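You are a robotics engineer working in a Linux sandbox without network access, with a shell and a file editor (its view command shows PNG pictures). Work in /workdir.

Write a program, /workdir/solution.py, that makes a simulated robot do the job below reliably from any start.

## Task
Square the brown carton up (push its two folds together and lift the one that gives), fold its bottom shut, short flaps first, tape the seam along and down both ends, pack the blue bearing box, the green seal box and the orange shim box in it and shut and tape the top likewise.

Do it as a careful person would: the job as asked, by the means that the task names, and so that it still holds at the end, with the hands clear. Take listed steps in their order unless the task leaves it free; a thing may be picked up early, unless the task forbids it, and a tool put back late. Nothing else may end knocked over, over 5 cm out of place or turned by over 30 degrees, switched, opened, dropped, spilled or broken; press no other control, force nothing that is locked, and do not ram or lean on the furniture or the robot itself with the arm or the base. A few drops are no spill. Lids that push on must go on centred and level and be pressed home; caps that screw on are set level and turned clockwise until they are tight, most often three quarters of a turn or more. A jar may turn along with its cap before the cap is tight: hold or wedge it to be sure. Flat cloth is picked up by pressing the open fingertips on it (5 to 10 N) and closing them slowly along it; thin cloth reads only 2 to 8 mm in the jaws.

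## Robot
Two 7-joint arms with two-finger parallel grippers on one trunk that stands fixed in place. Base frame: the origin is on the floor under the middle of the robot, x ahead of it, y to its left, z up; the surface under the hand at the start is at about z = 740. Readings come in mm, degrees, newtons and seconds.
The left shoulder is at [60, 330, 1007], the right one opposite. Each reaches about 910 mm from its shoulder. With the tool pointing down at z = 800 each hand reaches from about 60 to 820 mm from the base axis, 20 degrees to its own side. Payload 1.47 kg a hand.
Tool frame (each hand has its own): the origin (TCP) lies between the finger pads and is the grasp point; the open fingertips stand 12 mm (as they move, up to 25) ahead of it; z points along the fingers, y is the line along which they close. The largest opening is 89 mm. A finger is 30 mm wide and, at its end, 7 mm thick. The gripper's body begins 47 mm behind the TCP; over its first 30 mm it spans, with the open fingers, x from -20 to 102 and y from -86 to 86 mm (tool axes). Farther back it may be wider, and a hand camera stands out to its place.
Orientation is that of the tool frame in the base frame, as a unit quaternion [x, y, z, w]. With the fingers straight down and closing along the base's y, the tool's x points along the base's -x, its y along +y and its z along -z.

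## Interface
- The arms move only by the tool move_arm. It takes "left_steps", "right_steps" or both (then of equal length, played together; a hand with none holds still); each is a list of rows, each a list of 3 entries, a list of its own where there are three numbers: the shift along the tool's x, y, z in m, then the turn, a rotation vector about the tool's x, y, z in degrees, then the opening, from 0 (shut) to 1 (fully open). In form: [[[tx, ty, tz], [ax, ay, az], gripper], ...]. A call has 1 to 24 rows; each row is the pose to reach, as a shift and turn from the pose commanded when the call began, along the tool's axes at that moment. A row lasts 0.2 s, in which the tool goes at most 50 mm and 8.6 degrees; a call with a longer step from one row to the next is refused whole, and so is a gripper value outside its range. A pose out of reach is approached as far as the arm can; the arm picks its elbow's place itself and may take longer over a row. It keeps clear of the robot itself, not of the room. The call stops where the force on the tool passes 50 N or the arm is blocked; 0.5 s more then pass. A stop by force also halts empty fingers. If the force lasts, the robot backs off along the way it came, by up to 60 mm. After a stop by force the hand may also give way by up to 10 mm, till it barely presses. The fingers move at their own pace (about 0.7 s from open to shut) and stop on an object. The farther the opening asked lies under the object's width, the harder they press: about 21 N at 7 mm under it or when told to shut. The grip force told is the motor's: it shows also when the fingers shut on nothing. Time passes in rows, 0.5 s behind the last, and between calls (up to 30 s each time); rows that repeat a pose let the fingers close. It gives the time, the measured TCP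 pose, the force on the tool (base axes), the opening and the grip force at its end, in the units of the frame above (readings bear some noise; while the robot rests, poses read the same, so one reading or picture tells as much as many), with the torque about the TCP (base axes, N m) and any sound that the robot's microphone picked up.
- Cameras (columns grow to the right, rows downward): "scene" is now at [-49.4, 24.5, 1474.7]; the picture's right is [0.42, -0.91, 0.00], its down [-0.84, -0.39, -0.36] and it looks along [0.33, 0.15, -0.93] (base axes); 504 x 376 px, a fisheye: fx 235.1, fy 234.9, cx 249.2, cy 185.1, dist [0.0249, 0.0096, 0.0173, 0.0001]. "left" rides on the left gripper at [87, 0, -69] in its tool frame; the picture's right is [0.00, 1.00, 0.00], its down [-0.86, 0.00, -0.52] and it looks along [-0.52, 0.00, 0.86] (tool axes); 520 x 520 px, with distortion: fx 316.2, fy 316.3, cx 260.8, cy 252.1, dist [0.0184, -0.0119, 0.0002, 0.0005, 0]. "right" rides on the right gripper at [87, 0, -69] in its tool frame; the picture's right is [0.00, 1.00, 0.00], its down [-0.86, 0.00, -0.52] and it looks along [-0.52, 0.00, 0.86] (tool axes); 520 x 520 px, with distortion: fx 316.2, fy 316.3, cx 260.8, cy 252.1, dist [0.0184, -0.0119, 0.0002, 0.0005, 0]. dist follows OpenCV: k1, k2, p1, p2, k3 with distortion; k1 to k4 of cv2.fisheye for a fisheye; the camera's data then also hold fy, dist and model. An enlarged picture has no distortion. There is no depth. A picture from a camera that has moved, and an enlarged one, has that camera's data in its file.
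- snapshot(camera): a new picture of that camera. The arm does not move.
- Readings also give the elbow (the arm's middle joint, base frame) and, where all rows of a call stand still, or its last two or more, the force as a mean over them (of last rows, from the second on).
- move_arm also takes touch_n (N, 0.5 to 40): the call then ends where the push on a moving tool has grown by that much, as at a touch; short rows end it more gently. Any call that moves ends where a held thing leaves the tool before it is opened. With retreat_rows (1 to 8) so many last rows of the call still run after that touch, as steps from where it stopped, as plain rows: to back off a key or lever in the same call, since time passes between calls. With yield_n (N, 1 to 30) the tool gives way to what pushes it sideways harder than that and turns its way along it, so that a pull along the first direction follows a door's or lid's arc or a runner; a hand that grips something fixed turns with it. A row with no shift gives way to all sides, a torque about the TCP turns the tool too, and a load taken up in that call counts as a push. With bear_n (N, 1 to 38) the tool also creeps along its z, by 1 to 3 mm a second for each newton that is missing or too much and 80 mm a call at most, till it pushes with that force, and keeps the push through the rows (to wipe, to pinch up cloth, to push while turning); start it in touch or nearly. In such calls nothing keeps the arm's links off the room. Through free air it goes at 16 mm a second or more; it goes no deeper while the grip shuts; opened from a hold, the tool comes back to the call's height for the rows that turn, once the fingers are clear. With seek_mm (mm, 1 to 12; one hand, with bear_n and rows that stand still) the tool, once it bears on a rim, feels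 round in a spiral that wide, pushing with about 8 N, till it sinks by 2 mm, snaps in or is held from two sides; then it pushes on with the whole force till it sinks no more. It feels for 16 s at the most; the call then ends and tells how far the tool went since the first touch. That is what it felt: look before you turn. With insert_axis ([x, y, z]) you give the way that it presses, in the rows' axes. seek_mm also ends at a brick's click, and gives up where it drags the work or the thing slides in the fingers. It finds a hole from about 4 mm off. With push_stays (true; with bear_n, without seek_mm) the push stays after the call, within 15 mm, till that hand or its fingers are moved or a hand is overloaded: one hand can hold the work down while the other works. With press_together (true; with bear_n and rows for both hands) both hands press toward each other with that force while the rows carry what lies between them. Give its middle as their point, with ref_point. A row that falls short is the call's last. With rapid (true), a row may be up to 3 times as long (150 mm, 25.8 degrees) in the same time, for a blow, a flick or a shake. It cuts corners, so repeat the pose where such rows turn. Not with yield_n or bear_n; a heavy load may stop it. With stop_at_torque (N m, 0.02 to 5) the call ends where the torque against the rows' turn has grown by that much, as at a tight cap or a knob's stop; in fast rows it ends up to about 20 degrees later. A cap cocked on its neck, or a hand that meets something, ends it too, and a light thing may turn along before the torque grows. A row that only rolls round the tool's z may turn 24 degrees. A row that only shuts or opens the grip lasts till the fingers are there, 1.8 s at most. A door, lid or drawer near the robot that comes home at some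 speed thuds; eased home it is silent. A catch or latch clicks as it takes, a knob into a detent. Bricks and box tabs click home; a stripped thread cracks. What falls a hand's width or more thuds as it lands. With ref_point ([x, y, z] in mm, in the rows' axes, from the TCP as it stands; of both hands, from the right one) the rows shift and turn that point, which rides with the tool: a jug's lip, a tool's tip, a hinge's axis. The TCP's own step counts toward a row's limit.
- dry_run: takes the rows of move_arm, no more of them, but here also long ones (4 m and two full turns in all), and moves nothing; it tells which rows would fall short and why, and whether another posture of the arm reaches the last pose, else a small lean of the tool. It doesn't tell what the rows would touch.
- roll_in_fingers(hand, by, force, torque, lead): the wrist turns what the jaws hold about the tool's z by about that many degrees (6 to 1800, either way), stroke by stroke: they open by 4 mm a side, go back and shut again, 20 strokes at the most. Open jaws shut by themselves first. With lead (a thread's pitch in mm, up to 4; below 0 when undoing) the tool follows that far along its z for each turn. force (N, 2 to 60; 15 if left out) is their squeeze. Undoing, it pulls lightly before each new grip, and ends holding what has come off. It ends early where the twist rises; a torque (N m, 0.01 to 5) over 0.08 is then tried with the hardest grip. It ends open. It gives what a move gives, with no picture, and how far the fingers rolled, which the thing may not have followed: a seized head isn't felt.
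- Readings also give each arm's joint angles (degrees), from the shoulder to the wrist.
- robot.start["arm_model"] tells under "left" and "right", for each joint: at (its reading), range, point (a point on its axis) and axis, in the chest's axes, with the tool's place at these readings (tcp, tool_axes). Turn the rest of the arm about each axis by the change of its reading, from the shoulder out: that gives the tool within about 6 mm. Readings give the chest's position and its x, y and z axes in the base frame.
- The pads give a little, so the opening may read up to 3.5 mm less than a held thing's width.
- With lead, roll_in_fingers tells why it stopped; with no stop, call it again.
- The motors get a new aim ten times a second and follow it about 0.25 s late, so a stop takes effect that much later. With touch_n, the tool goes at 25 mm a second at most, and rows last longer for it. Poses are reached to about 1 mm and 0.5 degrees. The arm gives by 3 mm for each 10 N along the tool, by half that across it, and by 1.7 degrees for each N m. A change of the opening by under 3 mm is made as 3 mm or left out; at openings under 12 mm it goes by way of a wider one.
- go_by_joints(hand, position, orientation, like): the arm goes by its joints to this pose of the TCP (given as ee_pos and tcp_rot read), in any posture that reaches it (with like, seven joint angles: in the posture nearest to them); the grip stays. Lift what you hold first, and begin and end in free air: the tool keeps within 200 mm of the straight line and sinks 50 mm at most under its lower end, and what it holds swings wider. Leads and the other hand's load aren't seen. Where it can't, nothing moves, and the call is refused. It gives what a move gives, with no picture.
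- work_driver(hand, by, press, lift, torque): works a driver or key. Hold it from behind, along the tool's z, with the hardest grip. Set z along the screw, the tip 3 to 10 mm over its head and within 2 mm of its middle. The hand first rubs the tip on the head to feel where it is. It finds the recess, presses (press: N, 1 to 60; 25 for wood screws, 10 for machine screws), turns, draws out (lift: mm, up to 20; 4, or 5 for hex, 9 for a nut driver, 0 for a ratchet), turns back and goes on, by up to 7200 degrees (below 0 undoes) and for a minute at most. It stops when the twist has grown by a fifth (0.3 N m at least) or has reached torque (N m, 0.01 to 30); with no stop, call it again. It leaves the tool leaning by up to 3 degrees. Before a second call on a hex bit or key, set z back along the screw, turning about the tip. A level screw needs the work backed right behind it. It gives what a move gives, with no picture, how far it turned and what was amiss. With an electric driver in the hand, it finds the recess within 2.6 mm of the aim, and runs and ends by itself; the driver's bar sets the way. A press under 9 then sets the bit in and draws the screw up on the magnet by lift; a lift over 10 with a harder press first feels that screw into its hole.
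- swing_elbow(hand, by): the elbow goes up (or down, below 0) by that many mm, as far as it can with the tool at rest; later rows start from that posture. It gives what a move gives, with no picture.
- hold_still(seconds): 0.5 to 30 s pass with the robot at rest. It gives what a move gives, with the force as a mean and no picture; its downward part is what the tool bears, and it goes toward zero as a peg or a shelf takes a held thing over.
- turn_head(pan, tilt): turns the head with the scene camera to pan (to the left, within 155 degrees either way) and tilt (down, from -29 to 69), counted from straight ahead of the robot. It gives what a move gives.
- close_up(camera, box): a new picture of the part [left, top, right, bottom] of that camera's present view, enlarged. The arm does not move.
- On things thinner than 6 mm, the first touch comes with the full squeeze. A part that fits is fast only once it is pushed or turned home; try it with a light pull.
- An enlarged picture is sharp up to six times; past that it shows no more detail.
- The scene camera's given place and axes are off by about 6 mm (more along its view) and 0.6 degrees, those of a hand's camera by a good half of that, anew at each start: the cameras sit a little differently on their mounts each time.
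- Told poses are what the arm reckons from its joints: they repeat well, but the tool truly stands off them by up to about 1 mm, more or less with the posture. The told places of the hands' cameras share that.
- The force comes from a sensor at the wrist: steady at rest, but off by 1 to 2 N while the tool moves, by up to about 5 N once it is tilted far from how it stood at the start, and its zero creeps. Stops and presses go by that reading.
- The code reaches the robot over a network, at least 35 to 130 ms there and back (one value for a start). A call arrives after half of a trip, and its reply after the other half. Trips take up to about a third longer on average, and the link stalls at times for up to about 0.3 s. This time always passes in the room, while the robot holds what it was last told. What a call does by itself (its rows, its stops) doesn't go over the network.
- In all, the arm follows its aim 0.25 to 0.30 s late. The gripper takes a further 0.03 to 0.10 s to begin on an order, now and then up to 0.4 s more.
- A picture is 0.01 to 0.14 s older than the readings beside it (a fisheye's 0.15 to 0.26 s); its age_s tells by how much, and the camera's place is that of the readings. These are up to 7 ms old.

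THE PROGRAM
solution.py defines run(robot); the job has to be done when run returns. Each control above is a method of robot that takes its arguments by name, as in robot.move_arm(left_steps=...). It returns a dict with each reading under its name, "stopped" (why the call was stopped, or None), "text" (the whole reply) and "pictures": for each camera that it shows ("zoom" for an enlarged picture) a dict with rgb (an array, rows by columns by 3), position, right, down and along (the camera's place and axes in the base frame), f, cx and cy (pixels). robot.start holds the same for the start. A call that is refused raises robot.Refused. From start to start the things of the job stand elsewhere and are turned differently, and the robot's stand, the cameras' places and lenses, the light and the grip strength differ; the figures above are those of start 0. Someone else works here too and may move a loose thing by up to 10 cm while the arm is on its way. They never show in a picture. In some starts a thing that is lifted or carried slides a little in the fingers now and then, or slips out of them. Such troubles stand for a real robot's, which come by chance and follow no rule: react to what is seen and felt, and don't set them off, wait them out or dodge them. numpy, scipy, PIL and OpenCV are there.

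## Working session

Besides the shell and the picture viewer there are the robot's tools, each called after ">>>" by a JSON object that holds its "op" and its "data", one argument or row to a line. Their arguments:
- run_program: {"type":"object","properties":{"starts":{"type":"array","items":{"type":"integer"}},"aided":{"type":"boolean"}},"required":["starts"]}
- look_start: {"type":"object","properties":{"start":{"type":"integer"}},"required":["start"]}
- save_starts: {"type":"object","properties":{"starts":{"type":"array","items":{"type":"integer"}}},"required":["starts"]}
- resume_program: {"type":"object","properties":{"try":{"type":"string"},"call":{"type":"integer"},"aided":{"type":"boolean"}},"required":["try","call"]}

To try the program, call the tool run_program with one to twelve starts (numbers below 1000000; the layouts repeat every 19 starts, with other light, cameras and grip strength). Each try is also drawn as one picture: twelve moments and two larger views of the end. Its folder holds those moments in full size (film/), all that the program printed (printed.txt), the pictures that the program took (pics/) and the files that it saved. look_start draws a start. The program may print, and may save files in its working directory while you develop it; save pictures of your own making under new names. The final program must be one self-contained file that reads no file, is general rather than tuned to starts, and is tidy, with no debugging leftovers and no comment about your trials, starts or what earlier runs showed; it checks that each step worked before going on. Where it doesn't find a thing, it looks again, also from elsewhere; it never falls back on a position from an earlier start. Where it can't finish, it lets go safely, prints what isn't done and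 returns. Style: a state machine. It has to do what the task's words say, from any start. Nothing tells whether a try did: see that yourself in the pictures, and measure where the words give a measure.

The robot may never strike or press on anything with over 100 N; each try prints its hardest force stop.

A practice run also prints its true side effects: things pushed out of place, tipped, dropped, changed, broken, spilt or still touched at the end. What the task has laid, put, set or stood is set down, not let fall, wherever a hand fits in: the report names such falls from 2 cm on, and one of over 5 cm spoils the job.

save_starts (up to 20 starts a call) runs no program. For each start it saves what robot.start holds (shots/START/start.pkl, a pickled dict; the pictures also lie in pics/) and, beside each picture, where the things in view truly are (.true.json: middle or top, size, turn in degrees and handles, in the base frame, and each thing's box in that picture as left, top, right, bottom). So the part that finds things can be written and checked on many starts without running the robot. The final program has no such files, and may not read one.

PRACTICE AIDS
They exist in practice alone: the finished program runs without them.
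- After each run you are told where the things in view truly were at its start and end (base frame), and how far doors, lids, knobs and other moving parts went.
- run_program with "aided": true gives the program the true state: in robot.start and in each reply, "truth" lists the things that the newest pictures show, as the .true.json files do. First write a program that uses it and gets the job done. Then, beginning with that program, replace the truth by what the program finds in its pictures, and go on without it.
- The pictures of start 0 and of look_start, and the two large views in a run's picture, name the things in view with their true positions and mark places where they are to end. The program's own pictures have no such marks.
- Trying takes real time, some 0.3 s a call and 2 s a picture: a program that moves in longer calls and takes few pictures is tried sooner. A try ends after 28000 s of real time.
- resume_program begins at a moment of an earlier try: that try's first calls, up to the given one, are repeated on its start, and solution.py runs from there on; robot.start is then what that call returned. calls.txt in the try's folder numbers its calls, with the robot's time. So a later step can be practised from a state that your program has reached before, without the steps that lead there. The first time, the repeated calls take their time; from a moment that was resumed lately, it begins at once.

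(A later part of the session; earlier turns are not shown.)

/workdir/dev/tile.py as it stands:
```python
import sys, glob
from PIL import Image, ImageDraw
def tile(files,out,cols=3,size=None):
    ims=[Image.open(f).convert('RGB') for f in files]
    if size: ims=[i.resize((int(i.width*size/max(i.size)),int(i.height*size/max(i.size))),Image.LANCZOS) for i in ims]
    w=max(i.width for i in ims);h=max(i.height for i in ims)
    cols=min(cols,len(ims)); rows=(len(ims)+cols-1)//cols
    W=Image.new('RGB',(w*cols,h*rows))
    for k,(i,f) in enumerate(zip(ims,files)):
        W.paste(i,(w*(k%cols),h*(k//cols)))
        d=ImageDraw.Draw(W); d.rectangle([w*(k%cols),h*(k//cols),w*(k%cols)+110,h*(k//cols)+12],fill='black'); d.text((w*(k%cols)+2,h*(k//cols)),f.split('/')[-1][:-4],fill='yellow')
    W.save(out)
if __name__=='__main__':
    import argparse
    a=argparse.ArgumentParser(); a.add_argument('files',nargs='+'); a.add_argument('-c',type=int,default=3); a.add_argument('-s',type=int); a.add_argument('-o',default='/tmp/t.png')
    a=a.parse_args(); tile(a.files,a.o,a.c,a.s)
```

```bash
cd /workdir; ls; ls src dev runs; wc -l src/* dev/*.py; cat src/a_base.py
```

```text
__pycache__
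dev
pics
runs
shots
solution.py
src
start0
dev:
cam.py
e1.py
e2.py
e3.py
film.py
fl.py
gun.py
gun2.py
kin.py
last.sh
lay.py
lib0.py
lib1.py
mk.sh
model.py
off.py
sq.py
t.py
t10.py
t11.py
t12.py
t13.py
t2.py
t3.py
t4.py
t5.py
t6.py
t7.py
t8.py
t9.py
tile.py

runs:
002_start0
003_start0
004_start14
005_start14
006_start14
007_start14
008_start14
009_start14
010_start14
011_start14
012_start14
013_start14
014_start14
015_start14
016_start14
017_start14
018_start14
019_start14
020_start14
021_start14
022_start14
023_start14
024_start14
025_start14
026_start14
027_start14
028_start0
029_start0
030_start14
031_start14
032_start18
033_start0
033_start1
033_start2
033_start3
033_start4
033_start5
033_start6
033_start7
033_start8
034_start10
034_start11
034_start12
034_start13
034_start14
034_start15
034_start16
034_start17
034_start9

src:
a_base.py
b_view.py
z_survey.py
  340 src/a_base.py
   38 src/b_view.py
   25 src/z_survey.py
   40 dev/cam.py
   19 dev/e1.py
   15 dev/e2.py
   36 dev/e3.py
   11 dev/film.py
   16 dev/fl.py
   55 dev/gun.py
   28 dev/gun2.py
   34 dev/kin.py
   11 dev/lay.py
  101 dev/lib0.py
   62 dev/lib1.py
    1 dev/model.py
   48 dev/off.py
   60 dev/sq.py
   11 dev/t.py
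   26 dev/t10.py
   18 dev/t11.py
   38 dev/t12.py
    8 dev/t13.py
   20 dev/t2.py
   42 dev/t3.py
   32 dev/t4.py
   31 dev/t5.py
   30 dev/t6.py
    8 dev/t7.py
   36 dev/t8.py
   17 dev/t9.py
   16 dev/tile.py
 1273 total
"""Erect the carton, tape its bottom, pack three boxes in it and tape its top.

Lengths are in mm, angles in degrees, forces in N, all in the base frame unless said otherwise.
"""
import math
from collections import namedtuple

import cv2
import numpy as np
from scipy.optimize import minimize
from scipy.spatial.transform import Rotation

UP = np.array([0.0, 0.0, 1.0])
TABLE = 740.0
HANDS = ("left", "right")
FULL_OPENING = 88.9

Pose = namedtuple("Pose", "p R grip")     # TCP, tool axes as columns, opening from 0 to 1
Place = namedtuple("Place", "x y yaw")    # of a thing on the table


class Trouble(Exception):
    """A step did not work; it may be tried again."""


class Slipped(Trouble):
    """What a hand held has left it."""


# ---------------------------------------------------------------- geometry

def sin(angle):
    return math.sin(math.radians(angle))


def cos(angle):
    return math.cos(math.radians(angle))


def wrap(angle, period=360):
    return (angle + period / 2) % period - period / 2


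def unit(v):
    return np.asarray(v, float) / np.linalg.norm(v)


def heading(yaw):
    return np.array([cos(yaw), sin(yaw), 0.0])


def at(place, z):
    return np.array([place.x, place.y, z], float)


def apart(a, b):
    return math.hypot(a[0] - b[0], a[1] - b[1])


def rotation(axis, angle):
    return Rotation.from_rotvec(unit(axis) * angle, degrees=True).as_matrix()


def turn_between(first, second):
    """Rotation vector from one orientation to another, in the first one's axes."""
    return Rotation.from_matrix(first.T @ second).as_rotvec(degrees=True)


def axes(z, x):
    """Tool axes with the fingers along z and the camera toward x."""
    z = unit(z)
    x = unit(x - z * (x @ z))
    return np.column_stack([x, np.cross(z, x), z])


def leaning(toward, angle):
    """Tool axes with the fingers pointing down and by `angle` toward a level direction, the camera behind."""
    return axes(toward * sin(angle) - UP * cos(angle), -toward)


def raised(pose, by):
    return pose._replace(p=pose.p + UP * by)


def tip_reach(grip):
    """How far the fingertips stand ahead of the TCP; they swing on links of 55 mm."""
    return math.sqrt(55 ** 2 - (grip * FULL_OPENING / 2 - 8.2) ** 2) - 30.1


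def tips_at(point, R, grip):
    return Pose(point - R[:, 2] * tip_reach(grip), R, grip)


def edge_at(point, R, grip):
    """The pose with the fingertips' leading edge (away from the camera) at a point."""
    return tips_at(point + R[:, 0] * 15, R, grip)


def tips_on(point, normal, R, grip, gap=0.0):
    """The pose whose fingertips just touch a plane (or stand `gap` off it), their middle over a point."""
    reach = 13.5 * abs(normal @ R[:, 0]) + (grip * FULL_OPENING / 2 + 5) * abs(normal @ R[:, 1])
    return tips_at(point + normal * (gap + reach), R, grip)


def subdivide(starts, paths, step, turn):
    """Cuts paths that are played together into rows of at most `step` mm and `turn` degrees."""
    rows = [[] for _ in paths]
    for i in range(max(len(path) for path in paths)):
        goals = [path[min(i, len(path) - 1)] for path in paths]
        turns = [turn_between(a.R, b.R) for a, b in zip(starts, goals)]
        count = math.ceil(max(1, max(np.linalg.norm(b.p - a.p) for a, b in zip(starts, goals)) / step,
                              max(np.linalg.norm(t) for t in turns) / turn))
        for out, a, b, t in zip(rows, starts, goals, turns):
            for f in np.linspace(0, 1, count + 1)[1:]:
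                R = a.R @ Rotation.from_rotvec(t * f, degrees=True).as_matrix()
                out.append(Pose(a.p + (b.p - a.p) * f, R, b.grip))
        starts = goals
    return rows


# ---------------------------------------------------------------- arm model

class Arm:
    """Kinematics of one arm, to foresee its posture along a path."""

    ELBOW_LIMIT = 388.0     # nothing keeps the left elbow off the wall beside it, so it stays within this y

    def __init__(self, start, hand):
        model = start["arm_model"][hand]
        chest, origin = np.array(start["chest axes"], float).T, np.array(start["chest position"], float)
        self.side = 1 if hand == "left" else -1
        self.zero = np.array(model["at"], float)
        self.low, self.high = np.array(model["range"], float).T
        self.points = np.array(model["point"], float) @ chest.T + origin
        self.axes = np.array([unit(a) for a in model["axis"]]) @ chest.T
        self.tcp = chest @ np.array(model["tcp"], float) + origin
        self.tool = Rotation.from_matrix(chest @ np.array(model["tool_axes"], float).T).as_matrix()

    def forward(self, q):
        """TCP, tool axes, and each joint's point and axis."""
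        turns = Rotation.from_rotvec(self.axes * np.radians(q - self.zero)[:, None]).as_matrix()
        R, t, points, spins = np.eye(3), np.zeros(3), np.zeros((7, 3)), np.zeros((7, 3))
        for i in range(7):
            points[i], spins[i] = R @ self.points[i] + t, R @ self.axes[i]
            R = R @ turns[i]
            t = points[i] - R @ self.points[i]
        return R @ self.tcp + t, R @ self.tool, points, spins

    def solve(self, pose, q, rounds=12, elbow_y=None):
        """Joint angles for a pose by the least joint motion, as the arm does it, or None."""
        for _ in range(rounds):
            p, R, points, spins = self.forward(q)
            error = np.r_[(pose.p - p) / 200, Rotation.from_matrix(pose.R @ R.T).as_rotvec()]
            J = np.vstack([np.cross(spins, p - points).T / 200, spins.T])
            if elbow_y is not None:
                error = np.r_[error, (elbow_y - points[3, 1]) / 400]
                J = np.vstack([J, np.r_[np.cross(spins[:3], points[3] - points[:3])[:, 1] / 400, np.zeros(4)]])
            if np.abs(error).max() < 3e-3:
                return q
            change = J.T @ np.linalg.solve(J @ J.T + 1e-3 * np.eye(len(J)), error)
            q = np.clip(q + np.degrees(change * min(1, 0.4 / np.abs(change).max())), self.low, self.high)
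        return None

    def elbow_out(self, q):
        _, _, points, spins = self.forward(q)
        return points[3, 1] + 65 * spins[3, 1]

    def strain(self, q, elbow_limit):
        """Zero for a posture that is clear of the joints' ends, the wall and the table."""
        margin = np.minimum(q - self.low, self.high - q).min()
        wall = max(0, self.elbow_out(q) - elbow_limit) if self.side > 0 else 0
        return 4 * max(0, 7 - margin) + 4 * wall + max(0, 1030 - self.forward(q)[2][3, 2])

    def foresee(self, q, path):
        """The worst strain along a path of poses, from the joint angles q on."""
        limit = max(self.ELBOW_LIMIT, self.elbow_out(q) + 0.5)
        worst = 0.0
        for pose in subdivide([Pose(*self.forward(q)[:2], 0)], [path], 30, 7)[0]:
            q = self.solve(pose, q)
            if q is None:
                return math.inf
            worst = max(worst, self.strain(q, limit))
        return worst

    def best_posture(self, now, path):
        """(strain, joint angles) of the elbow-up posture at path[0] that suits the way there and the rest best."""
        shoulder = self.points[0]
        wrist = path[0].p - path[0].R[:, 2] * 200 - shoulder
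        bearing = -self.side * math.degrees(math.atan2(wrist[1], wrist[0]))
        limit = max(self.ELBOW_LIMIT, self.elbow_out(now) + 0.5)
        best = (math.inf, math.inf, None)
        for roll in (-110, 0, 110):
            plain = self.solve(path[0], np.array([bearing, 10, 0, 100, 0, 70, roll], float), 40)
            if plain is None or plain[5] < 0:
                continue
            elbow = self.forward(plain)[2][3, 1]
            for inward in (0, 30, 60, 100, -40):
                q = self.solve(path[0], plain, 40, elbow - self.side * inward)
                if q is None:
                    continue
                strain = max(self.strain(now + (q - now) * f, limit) for f in np.linspace(0.1, 1, 10))
                strain = max(strain, self.strain(q, self.ELBOW_LIMIT))
                cost = 0.03 * abs(q[2]) + 0.01 * abs(q[6] - now[6])
                if strain + cost < best[0]:
                    strain = max(strain, self.foresee(q, path))
                    if strain + cost < best[0]:
                        best = (strain + cost, strain, q)
        return best[1:]


# ---------------------------------------------------------------- motion

class Body:
    """The robot's controls, in terms of poses in the base frame."""

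    def __init__(self, robot):
        self.robot = robot
        self.reply = robot.start
        self.arms = {hand: Arm(robot.start, hand) for hand in HANDS}
        self.pose = {hand: self.measured(hand)._replace(grip=self.width(hand) / FULL_OPENING) for hand in HANDS}
        self.holds = dict.fromkeys(HANDS, False)
        self.heard = ""
        self.camera_fix = {hand: np.zeros(3) for hand in HANDS}

    def call(self, name, **arguments):
        try:
            reply = getattr(self.robot, name)(**arguments)
        except self.robot.Refused as refusal:
            raise Trouble(f"{name} was refused: {refusal}") from None
        if "left_ee_pos" in reply:
            self.reply = reply
        self.heard += str(reply.get("heard") or "")
        return reply

    def measured(self, hand):
        return Pose(np.array(self.reply[hand + "_ee_pos"], float),
                    Rotation.from_quat(self.reply[hand + "_tcp_rot"]).as_matrix(), None)

    def joints(self, hand):
        return np.array(self.reply[hand + "_joint angles"], float)

    def force(self, hand):
        return np.array(self.reply[hand + "_wrist_force"], float)

    def width(self, hand):
        return min(FULL_OPENING, self.reply[hand + "_width"])

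    def settle(self, *hands):
        """Takes the measured pose as the commanded one."""
        for hand in hands:
            self.pose[hand] = self.measured(hand)._replace(grip=self.pose[hand].grip)

    def move(self, step=45, turn=8, dwell=0, touch=None, **paths):
        """Plays lists of poses (left=..., right=...) together; True if it ended at a touch of `touch` N."""
        hands = list(paths)
        rows = subdivide([self.pose[hand] for hand in hands], list(paths.values()), step, turn)
        rows = {hand: poses + poses[-1:] * dwell for hand, poses in zip(hands, rows)}
        while rows[hands[0]]:
            left = len(rows[hands[0]])
            count = math.ceil(left / math.ceil(left / 24))
            arguments = {} if touch is None else {"touch_n": touch}
            for hand in hands:
                base = self.pose[hand]
                arguments[hand + "_steps"] = [
                    [(base.R.T @ (row.p - base.p) / 1000).tolist(), turn_between(base.R, row.R).tolist(),
                     float(row.grip)] for row in rows[hand][:count]]
            reply = self.call("move_arm", **arguments)
            for hand in hands:
                self.pose[hand] = rows[hand][count - 1]
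            why = reply["stopped"]
            if why or "out of reach" in reply["text"]:
                self.settle(*hands)
                if not why:
                    raise Trouble("a pose was out of reach")
                if touch is not None and "as was asked" in why:
                    return True
                if "left the tool" not in why:
                    raise Trouble(why)
                self.check_holds()
                count = max(1, min(range(count), key=lambda i: sum(self.off(hand, rows[hand][i]) for hand in hands)))
            rows = {hand: poses[count:] for hand, poses in rows.items()}
        self.check_holds()
        return False

    def both(self, pairs, **options):
        return self.move(left=[pair[0] for pair in pairs], right=[pair[1] for pair in pairs], **options)

    def off(self, hand, pose):
        now = self.pose[hand]
        return np.linalg.norm(pose.p - now.p) + 3 * np.linalg.norm(turn_between(now.R, pose.R))

    def check_holds(self):
        for hand in HANDS:
            if self.holds[hand] and self.width(hand) < self.holds[hand] - 8:
                self.holds[hand] = False
                raise Slipped(f"what the {hand} hand held has slipped out")

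    def set_grip(self, hand, grip):
        self.move(**{hand: [self.pose[hand]._replace(grip=grip)]}, dwell=3)

    def go_by_joints(self, hand, pose, posture):
        reply = self.call("go_by_joints", hand=hand, position=pose.p.tolist(),
                          orientation=Rotation.from_matrix(pose.R).as_quat().tolist(), like=posture.tolist())
        self.settle(hand)
        if reply["stopped"]:
            raise Trouble(reply["stopped"])
        self.check_holds()

    def prepare(self, **paths):
        """Takes each hand through free air to its path's first pose, in a posture that can follow the rest."""
        for hand, path in paths.items():
            arm, now = self.arms[hand], self.joints(hand)
            direct = arm.foresee(now, path)
            if direct > 0 or now[5] < 0 or abs(now[2]) > 60 or self.strain(hand) > 0:
                strain, posture = arm.best_posture(now, path)
                if min(strain, direct) > 40:
                    raise Trouble(f"the {hand} arm has no posture for the way")
                if strain <= direct + 5:
                    self.go_by_joints(hand, path[0], posture)
        far = {hand: path[:1] for hand, path in paths.items()
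               if self.off(hand, path[0]) > 1.5 or abs(path[0].grip - self.pose[hand].grip) > 0.01}
        if far:
            self.move(**far, dwell=1)
            self.settle(*far)

    def strain(self, hand):
        return self.arms[hand].strain(self.joints(hand), Arm.ELBOW_LIMIT)

    def raise_elbow(self, hand):
        self.call("swing_elbow", hand=hand, by=200)

    def view(self, camera, box=None):
        if box is None:
            picture = self.call("snapshot", camera=camera)["pictures"][camera]
        else:
            picture = self.call("close_up", camera=camera, box=[int(edge) for edge in box])["pictures"]["zoom"]
        if camera == "scene":
            return View(picture, np.zeros(3))
        return View(picture, self.measured(camera).R @ self.camera_fix[camera])
```

```bash
cd /workdir; cat src/b_view.py src/z_survey.py; cat dev/mk.sh dev/last.sh
```

```text
# ---------------------------------------------------------------- pictures

class View:
    """A picture with its camera."""

    def __init__(self, picture, fix):
        self.rgb = picture["rgb"]
        self.position = np.array(picture["position"], float) + fix
        self.axes = np.column_stack([picture["right"], picture["down"], picture["along"]])
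        self.focal = np.array([picture["f"], picture.get("fy", picture["f"])], float)
        self.centre = np.array([picture["cx"], picture["cy"]], float)
        self.fisheye = picture.get("model") == "fisheye"
        self.dist = np.array(picture.get("dist", np.zeros(5)), float)

    def project(self, points):
        local = (points - self.position) @ self.axes
        n = local[..., :2] / np.maximum(local[..., 2:], 1e-3)
        r, k = np.linalg.norm(n, axis=-1, keepdims=True) + 1e-9, self.dist
        if self.fisheye:
            t = np.arctan(r)
            n = n / r * t * (1 + k[0] * t ** 2 + k[1] * t ** 4 + k[2] * t ** 6 + k[3] * t ** 8)
        else:
            r2, x, y = np.minimum(r * r, 2.5), n[..., :1], n[..., 1:]
            n = n * (1 + k[0] * r2 + k[1] * r2 * r2) + np.concatenate(
                [2 * k[2] * x * y + k[3] * (r2 + 2 * x * x), k[2] * (r2 + 2 * y * y) + 2 * k[3] * x * y], -1)
        return n * self.focal + self.centre

    def rays(self, pixels):
        K = np.array([[self.focal[0], 0, self.centre[0]], [0, self.focal[1], self.centre[1]], [0, 0, 1]])
        undistort = cv2.fisheye.undistortPoints if self.fisheye else cv2.undistortPoints
        n = undistort(np.asarray(pixels, float).reshape(-1, 1, 2), K, self.dist)[:, 0]
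        return np.c_[n, np.ones(len(n))] @ self.axes.T

    def on_level(self, pixels, z):
        rays = self.rays(pixels)
        return self.position + rays * (z - self.position[2]) / rays[:, 2:]

import pickle
def run(robot):
    b=Body(robot); out={}; T={}
    def snap(name,cam,box=None):
        r=b.call('snapshot',camera=cam) if box is None else b.call('close_up',camera=cam,box=box)
        for t in r.get('truth',[]): T[t['name']]=t
        out[name]=dict(pic=r['pictures']['zoom' if box else cam],tool=None if cam=='scene' else tuple(b.measured(cam)[:2]),width=None if cam=='scene' else b.width(cam))
    b.call('turn_head',pan=0,tilt=50)
    b.prepare(left=[Pose(np.array([440,250,1120.]),axes(-UP,heading(0)),1)],right=[Pose(np.array([430,-400,1150.]),axes(-UP,heading(0)),1)])
    snap('scene','scene'); snap('sl','scene',[110,95,270,255]); snap('sc','scene',[180,95,340,255]); snap('sr','scene',[270,95,430,255])
    R=leaning(heading(180),-31)
    b.prepare(left=[Pose(np.array([560,200,1060.]),R,1)],right=[Pose(np.array([560,-260,1060.]),R,1)]); snap('lhigh','left'); snap('rhigh','right')
    for n in('blue bearing box','green seal box','orange shim box'):
        if n not in T: continue
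        c=np.array(T[n]['centre']); y=wrap(T[n]['yaw'],180)
        try: b.prepare(left=[Pose(c+heading(y)*19+UP*(880-c[2]),axes(-UP,heading(y)),1)]); snap(n.split()[0],'left')
        except Trouble as e: print(n,e)
    g=T['red tape gun']; a=heading(g['yaw']); G=np.array(g['centre'])-a*42+np.cross(a,UP)*19
    b.prepare(left=[Pose(b.pose['left'].p*[1,1,0]+UP*1000,b.pose['left'].R,1)])
    try: b.prepare(right=[Pose(G+UP*200,axes(-UP*cos(7)-a*sin(7),-a),1)]); snap('gun','right')
    except Trouble as e: print('gun',e)
    b.prepare(left=[Pose(np.array([495,250,1030.]),leaning(heading(-90),20),1)],right=[Pose(np.array([495,-230,1030.]),leaning(heading(90),20),1)]); snap('lready','left'); snap('rready','right')
    b.move(left=[b.pose['left']._replace(grip=0)],right=[b.pose['right']._replace(grip=0)],dwell=5)
    out['truth']=T; out['force']=b.reply['left_gripper_force'],b.reply['right_gripper_force']; print(out['force'],b.joints('left').round(),b.joints('right').round())
    pickle.dump(out,open('survey.pkl','wb'))
#!/bin/bash
cd /workdir/dev; cat "$@" > /workdir/solution.py; python3 -m py_compile /workdir/solution.py
#!/bin/bash
d=$(ls -d /workdir/runs/* | tail -1); echo $d; cut -c1-${1:-230} $d/printed.txt
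f=$(ls $d/pics/*.png | grep -v 000_ | grep -v _scene | grep -E "${3:-png}"); [ -n "$f" ] && python3 /workdir/dev/tile.py $f -c ${2:-3}
```

```bash
cd /workdir; cat dev/sq.py dev/fl.py dev/gun.py dev/gun2.py; sed -n '/^def run/,$p' runs/030_start14/solution.py
```

```text
def tipz(g): return 24.3-54.4+math.sqrt(55**2-(g*44.45-8.2)**2)
def corner(c,R,g,side=-1): return (c-R[:,2]*tipz(g)-R[:,0]*15*side,R,g)
def sqpose(c,u,th,al,sq,up=0,G=0.55):
    P=c+u*110+UP*3
    be=th-al
    A=P+220*(-u*cosd(al)+UP*sind(al)); B=P+150*(u*cosd(be)+UP*sind(be))
    ll=max(6,be-62); lr=max(6,al-55)
    RL=frame(lean(u,ll),x=-u); RR=frame(lean(-u,lr),x=u)
    k=np.interp(th,[20,70],[0,1]); w=u*cosd(be)+UP*sind(be)
    cl=A+(1-k)*(-UP*0.9)+k*(-u*3)+w*up; cr=B+k*(u*3-UP*6)
    return corner(cl+u*sq,RL,G),corner(cr-u*sq,RR,G)
def sqgo(b,c,u,seq,**k):
    ps=[sqpose(c,u,*s) for s in seq]
    return b.move(left=[p[0] for p in ps],right=[p[1] for p in ps],**k)
def say(b,*a):
    print(b.n,b.r['clock'],*a,b.r['left_wrist_force'],b.r['right_wrist_force'],end=''); b.state()
def square(b,c,u,top=134,hold=20):
    G=0.55
    l,r=sqpose(c,u,2,0,-8)
    b.goto('left',l[0]+UP*120,l[1],[l[:2],sqpose(c,u,135,50,0)[0][:2]])
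    b.goto('right',r[0]+UP*120,r[1],[r[:2],sqpose(c,u,135,50,0)[1][:2]])
    b.move(left=[(l[0]+UP*15,None,G)],right=[(r[0]+UP*15,None,G)])
    b.move(left=[l],right=[r],step=4)
    b.snap('scene')
    sqgo(b,c,u,[(2,0,11)],step=3,hold=2)
    sqgo(b,c,u,[(5,0,11),(8,0,11),(12,0,11),(16,0,11),(20,0,9)],step=5)
    sqgo(b,c,u,[(25,0,6),(30,0,4),(35,0,3),(40,0,2)],step=7); say(b,40)
    AL=lambda th:np.interp(th,[40,90,135],[0,25,53])
    sqgo(b,c,u,[(th,AL(th),2) for th in np.linspace(45,top,12)],step=12,astep=4,hold=3); say(b,top)
    b.call('hold_still',seconds=hold)
    for seq in([(128,44,2),(120,35,2),(112,25,2),(104,15,2)],[(98,8,2),(95,4,1)]):
        sqgo(b,c,u,seq,step=12,astep=4,hold=2); say(b,seq[-1])
    b.move(left=[(b.P['left']-u*8,)],step=2); say(b,'left off')
    b.move(left=[(b.P['left']-u*20+UP*20,)],right=[(b.P['right']+u*8+UP*10,),(b.P['right']+u*30+UP*20,)],step=4); say(b,'right off')
def clamp_pose(C,u,m,sq,lam=32,g=0.8):
    out=[]
    for d in(u,-u):
        R=frame(d*sind(lam)-m*cosd(lam),x=-d)
        out.append(corner(C-d*(113-sq),R,g,-1))
    return out
def both(b,ps,**k):
    return b.move(left=[p[0] for p in ps],right=[p[1] for p in ps],**k)
def joints(b):
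    for h in('left','right'): print(' ',h,np.round(b.r[h+'_joint angles']),b.r[h+'_elbow'])
def turn(b,C0,C1,u0,u1,ext,sgn=1,sq=4):
    """ext = how far the carton reaches below C before and after"""
    def pose(f,sq,dz=0):
        a0=math.atan2(u0[1],u0[0]); a1=math.atan2(u1[1],u1[0]); u=hdir(math.degrees(a0+(a1-a0)*f))
        v=np.cross(UP,u); r=90*f
        C=C0*(1-f)+C1*f; C[2]=TZ+ext[0]*cosd(r)+ext[1]*sind(r)+dz
        r=5+sgn*(r-45)
        return clamp_pose(C,u,UP*cosd(r)+v*sind(r),sq)
    path=[pose(f,sq,10) for f in np.linspace(0,1,13)]
    both(b,[pose(0,-30,50),pose(0,-25)]); say(b,'pre'); joints(b)
    both(b,[pose(0,-6)],step=10); both(b,[pose(0,sq)],step=2,hold=2); say(b,'clamped')
    both(b,path[:7],step=12); say(b,'half')
    both(b,path[7:],step=12); say(b,'turned'); joints(b)
    both(b,[pose(1,sq,0)],step=3,hold=1); say(b,'down')
    both(b,[pose(1,-4,0),pose(1,-10,0)],step=3); both(b,[pose(1,-35,0)],step=12); say(b,'free')
    b.snap('scene',box=[170,70,350,250])
def flap_pose(H,d,f,r,gap=0,g=0.3,lam=None):
    """fingertips on the outer face of a flap hinged at H that folds toward d"""
    lam=np.interp(f,[0,60,135,170],[25,18,8,0]) if lam is None else lam
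    R=frame(lean(d,lam),x=-d)
    n=-d*cosd(f)+UP*sind(f); e=d*sind(f)+UP*cosd(f)
    mid=H+e*r+n*(1.5+gap+14*abs(n@R[:,0]))
    return (mid-R[:,2]*tipz(g),R,g)
def on_face(c,n,R,g,gap=0):
    """fingertips touching the plane through c with normal n, their middle over c"""
    reach=13.5*abs(n@R[:,0])+(g*44.45+5)*abs(n@R[:,1])
    return (c+n*(gap+reach)-R[:,2]*tipz(g),R,g)
def long_pose(C,d,f,twist,gap=0,r=56):
    dd=rot(UP,twist)@d
    R=frame(lean(dd,22),x=-dd)
    n=-d*cosd(f)+UP*sind(f); e=d*sind(f)+UP*cosd(f)
    return on_face(C-d*76.5+e*r+n*1.5,n,R,0,gap)
GX=-47; PSI=25
GRIP_R=frame([sind(PSI),0,cosd(PSI)],x=[1,0,0]); GRIP_P=np.array([GX-141,19-52,0.])-GRIP_R[:,2]*5
def gun_axes(t,phi):
    a=-UP*cosd(phi)-t*sind(phi); l=t*cosd(phi)-UP*sind(phi)
    return np.column_stack([a,l,np.cross(a,l)])
def hand_for(c,A): return c+A@GRIP_P,A@GRIP_R
def gun_pose(c,t,phi): return hand_for(c,gun_axes(t,phi))
def roller(b):
    p,R=b.meas('right'); A=R@GRIP_R.T
    return p-A@GRIP_P,A
def gunstate(b,snap=False):
    if snap: b.snap('scene')
    t=b.truth().get('red tape gun'); p,R=roller(b)
    if not t: return
    c=R.T@(np.array(t['centre'])-p)+[141,52,0]; h=R.T@(np.array(t['handles'][0])-p)+[141,52,0]; d=c-h
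    print('  gun off',np.round(c),'psi %.1f spin %.1f'%(math.degrees(math.atan2(d[2],d[0])),math.degrees(math.atan2(d[1],d[0]))+11.5),b.r['right_wrist_force'],b.r['right_moment'],b.r['right_width'])
def pick_gun(b,O,a):
    l=np.cross(a,UP); A=np.column_stack([a,l,-UP]); G,R=hand_for(O+a*141+l*52,A)
    b.move(right=[(G+UP*200,frame(-UP,x=l))])
    b.move(right=[(G-R[:,2]*60,R,0.6)],hold=1)
    b.move(right=[(G,)],step=15,hold=1)
    b.move(right=[(G,None,0)],hold=3); b.holding=True
    W=G-R[:,2]*200
    path=[]
    for r in np.linspace(0,90,7)[1:]:
        Rr=rot(a,r)@R
        path.append((W+UP*(25 if r<20 else 30)+a*r+Rr[:,2]*200,Rr))
    b.move(right=path,step=48,astep=8)
    b.move(right=[(b.P['right']+UP*120,rot(-l,90)@b.R['right'])])
def hold_flaps(b,C,t,x=55,deep=6):
    R=frame(lean(-t,25),x=t); c=C+t*x
    b.move(left=[on_face(c,UP,R,0.75,90),on_face(c,UP,R,0.75,50)])
    b.move(left=[on_face(c,UP,R,0.75,30),on_face(c,UP,R,0.65,15),on_face(c,UP,R,0.55,3),on_face(c,UP,R,0.55,-deep)],step=4,hold=2)
def shift(b,C0,C1,u0,u1,sq=4):
    def pose(f,sq,dz=0):
        a0=math.atan2(u0[1],u0[0]); a1=math.atan2(u1[1],u1[0]); u=hdir(math.degrees(a0+(a1-a0)*f))
        return clamp_pose(C0*(1-f)+C1*f+UP*dz,u,UP,sq)
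    both(b,[pose(0,-40,130),pose(0,-25)])
    both(b,[pose(0,-8)],step=10); both(b,[pose(0,sq)],step=2,hold=2); say(b,'clamped')
    both(b,[pose(f,sq,6) for f in np.linspace(0,1,7)]+[pose(1,sq)],step=12,hold=1); say(b,'shifted'); joints(b)
    both(b,[pose(1,-4),pose(1,-10)],step=3); both(b,[pose(1,-35),pose(1,-35,110)],step=25); say(b,'free')
def regrip(b):
    global GRIP_P,GRIP_R
    b.snap('scene'); t=b.truth()['red tape gun']; p,R=roller(b)
    c=R.T@(np.array(t['centre'])-p); h=R.T@(np.array(t['handles'][0])-p); d=c-h
    Q=rot([0,1,0],math.degrees(math.atan2(d[2],d[0]))); piv=np.array([GX-141,-33,0.])
    GRIP_R=Q@GRIP_R; GRIP_P=piv+Q@(GRIP_P-piv)
    gunstate(b)
def taper(b,C,t):
    def go(*seq,**k):
        r=b.move(right=[gun_pose(C+t*x+UP*z,t,phi) for x,z,phi in seq],**k)
        c=roller(b)[0]-C; F=b.r['right_wrist_force']
        print(b.n,seq[-1],np.round([c@t,c[2]],1),np.round([F@t,F[2]],1),end=''); b.state()
        return 'heard: rip' in r['text']
    return go
GX=-42; PSI=7; SPOT=np.array([540,-530,769.]); SYAW=60
def set_grip(psi):
    global GRIP_R,GRIP_P
    GRIP_R=frame([sind(psi),0,cosd(psi)],x=[-1,0,0]); GRIP_P=np.array([GX-141,19-52,-4.])
def flat(G,yaw,r=0):
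    a=hdir(yaw); A=rot(a,-r)@np.column_stack([a,np.cross(a,UP),-UP])
    return (G+UP*(29*cosd(r)+82*sind(r)-29)+A[:,2]*GRIP_P[2],A@GRIP_R)
def tilt_path():
    z=hdir(SYAW-78)
    return [flat(SPOT,SYAW,r) for r in(0,10,20,30,40)]+[(np.array([620,-440,1020.]),rot(z,80)@frame(z,x=UP))]
def pick2(b,O,yaw):
    set_grip(PSI); a=hdir(yaw); G=O+a*GX+np.cross(a,UP)*19; p,R=flat(G,yaw); b.home=(G,yaw)
    q=natural('right',p+UP*200,R); q[2]=-20; q[0]+=14; q[6]=150
    q,e=b.K['right'].ik(p+UP*200,R,q)
    b.joints('right',p+UP*200,R,q); print(q,b.r['right_joint angles'])
    b.move(right=[(p+UP*60,R,0.5)],hold=1)
    b.move(right=[(p,)],step=15,hold=1)
    b.move(right=[(p,None,0)],hold=3); b.holding=True
    b.snap('right'); print('grip',b.r['right_gripper_force'],b.r['clock']); gunstate(b,True)
    b.move(right=[flat(SPOT,SYAW)],step=20,astep=6); b.call('swing_elbow',hand='right',by=200); gunstate(b,True); print(b.r['right_joint angles'])
def ready(b,C,t):
    b.move(right=tilt_path()+[gun_pose(C-t*190+UP*60,t,-35)],step=48,astep=8)
    gunstate(b,True); print(b.r['right_joint angles']); b.call('swing_elbow',hand='right',by=200); print(b.r['right_joint angles']); b.snap('right')
def put_back(b,C,t):
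    b.move(right=[gun_pose(C-t*190+UP*60,t,-35)]); b.call('swing_elbow',hand='right',by=200)
    b.move(right=tilt_path()[::-1],step=48,astep=8,hold=1); gunstate(b,True); print(b.r['right_joint angles'])
    b.move(right=[flat(*b.home)],step=20,astep=6,hold=1); print(b.r['right_joint angles']); b.holding=False
    b.move(right=[(None,None,0.5)],hold=3); b.move(right=[(b.P['right']+UP*150,)])
def run(robot):
    b=Dev(robot); b.quiet=True; b.snap('scene')
    C0=np.array([483.5,-40,864]); C=np.array([495,-30,864.])
    b.move(left=[(b.P['left']+UP*60,)],right=[(b.P['right']+UP*60,)])
    shift(b,C0,C,hdir(-93),hdir(-60))
    t=hdir(120); s=np.cross(-UP,t); C=C+UP*50
    b.move(right=[(np.array([560,-400,1020.]),)])
    hold_flaps(b,C,t); say(b,'held'); joints(b)
    pick2(b,np.array([534,-492,769.]),1)
    ready(b,C,t); regrip(b); go=taper(b,C,t)
    go((-150,40,-30),(-150,-55,-40),(-135,-55,-40))
    for x in(-116,-114,-112,-110):
        go((x,-55,-40),step=4,hold=2)
        if go((x,-25,-40),step=5,hold=1): break
        go((-135,-25,-40),(-135,-55,-40),step=15)
    go((x,-4,-40),step=5); go((-119,8,-35),(-115,14,-25),(-105,14,-15),step=3,hold=2)
    go((-100,9,-10),step=3,hold=2)
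    go((-60,9,5),(-20,9,10),step=6,hold=2); gunstate(b,True)
    b.snap('scene',box=[190,90,330,230])
    b.move(left=[(b.P['left']+UP*15,)],step=4); say(b,'let go')
    d=hdir(40); R=frame(lean(-d,30),x=d); park=on_face(C+s*120+t*200+UP*90,UP,R,0.5)
    b.move(left=[(b.P['left']+UP*50+t*30,),park]); say(b,'away'); joints(b)
    go((40,9,20),(100,9,45),step=8,hold=1)
    go((110,10,55),step=4,astep=3,hold=1); joints(b)
    H=C+s*58+t*60
    b.move(left=[on_face(H+s*40,UP,R,0.5,50),on_face(H,UP,R,0.5,15)]); b.move(left=[on_face(H,UP,R,0.5,-6)],step=4,hold=2); say(b,'hold'); joints(b)
    go((120,8,57),(124,2,58),(122,-6,58),step=3,hold=2)
    go((116,-12,58),step=3,hold=2)
    go((116,-60,58),step=5,hold=2); joints(b); gunstate(b,True)
    for phi in(50,44,38):
        go((120,-60,phi),astep=2,hold=2)
    go((160,-60,38),step=6,hold=2); gunstate(b,True)
    b.move(left=[on_face(H+s*20,UP,R,0.5,40),park]); say(b,'away')
    go((160,40,38),(113,70,38),(0,70,10),(-113,70,-15))
    put_back(b,C,t)
    b.snap('scene',box=[190,90,330,230])
```

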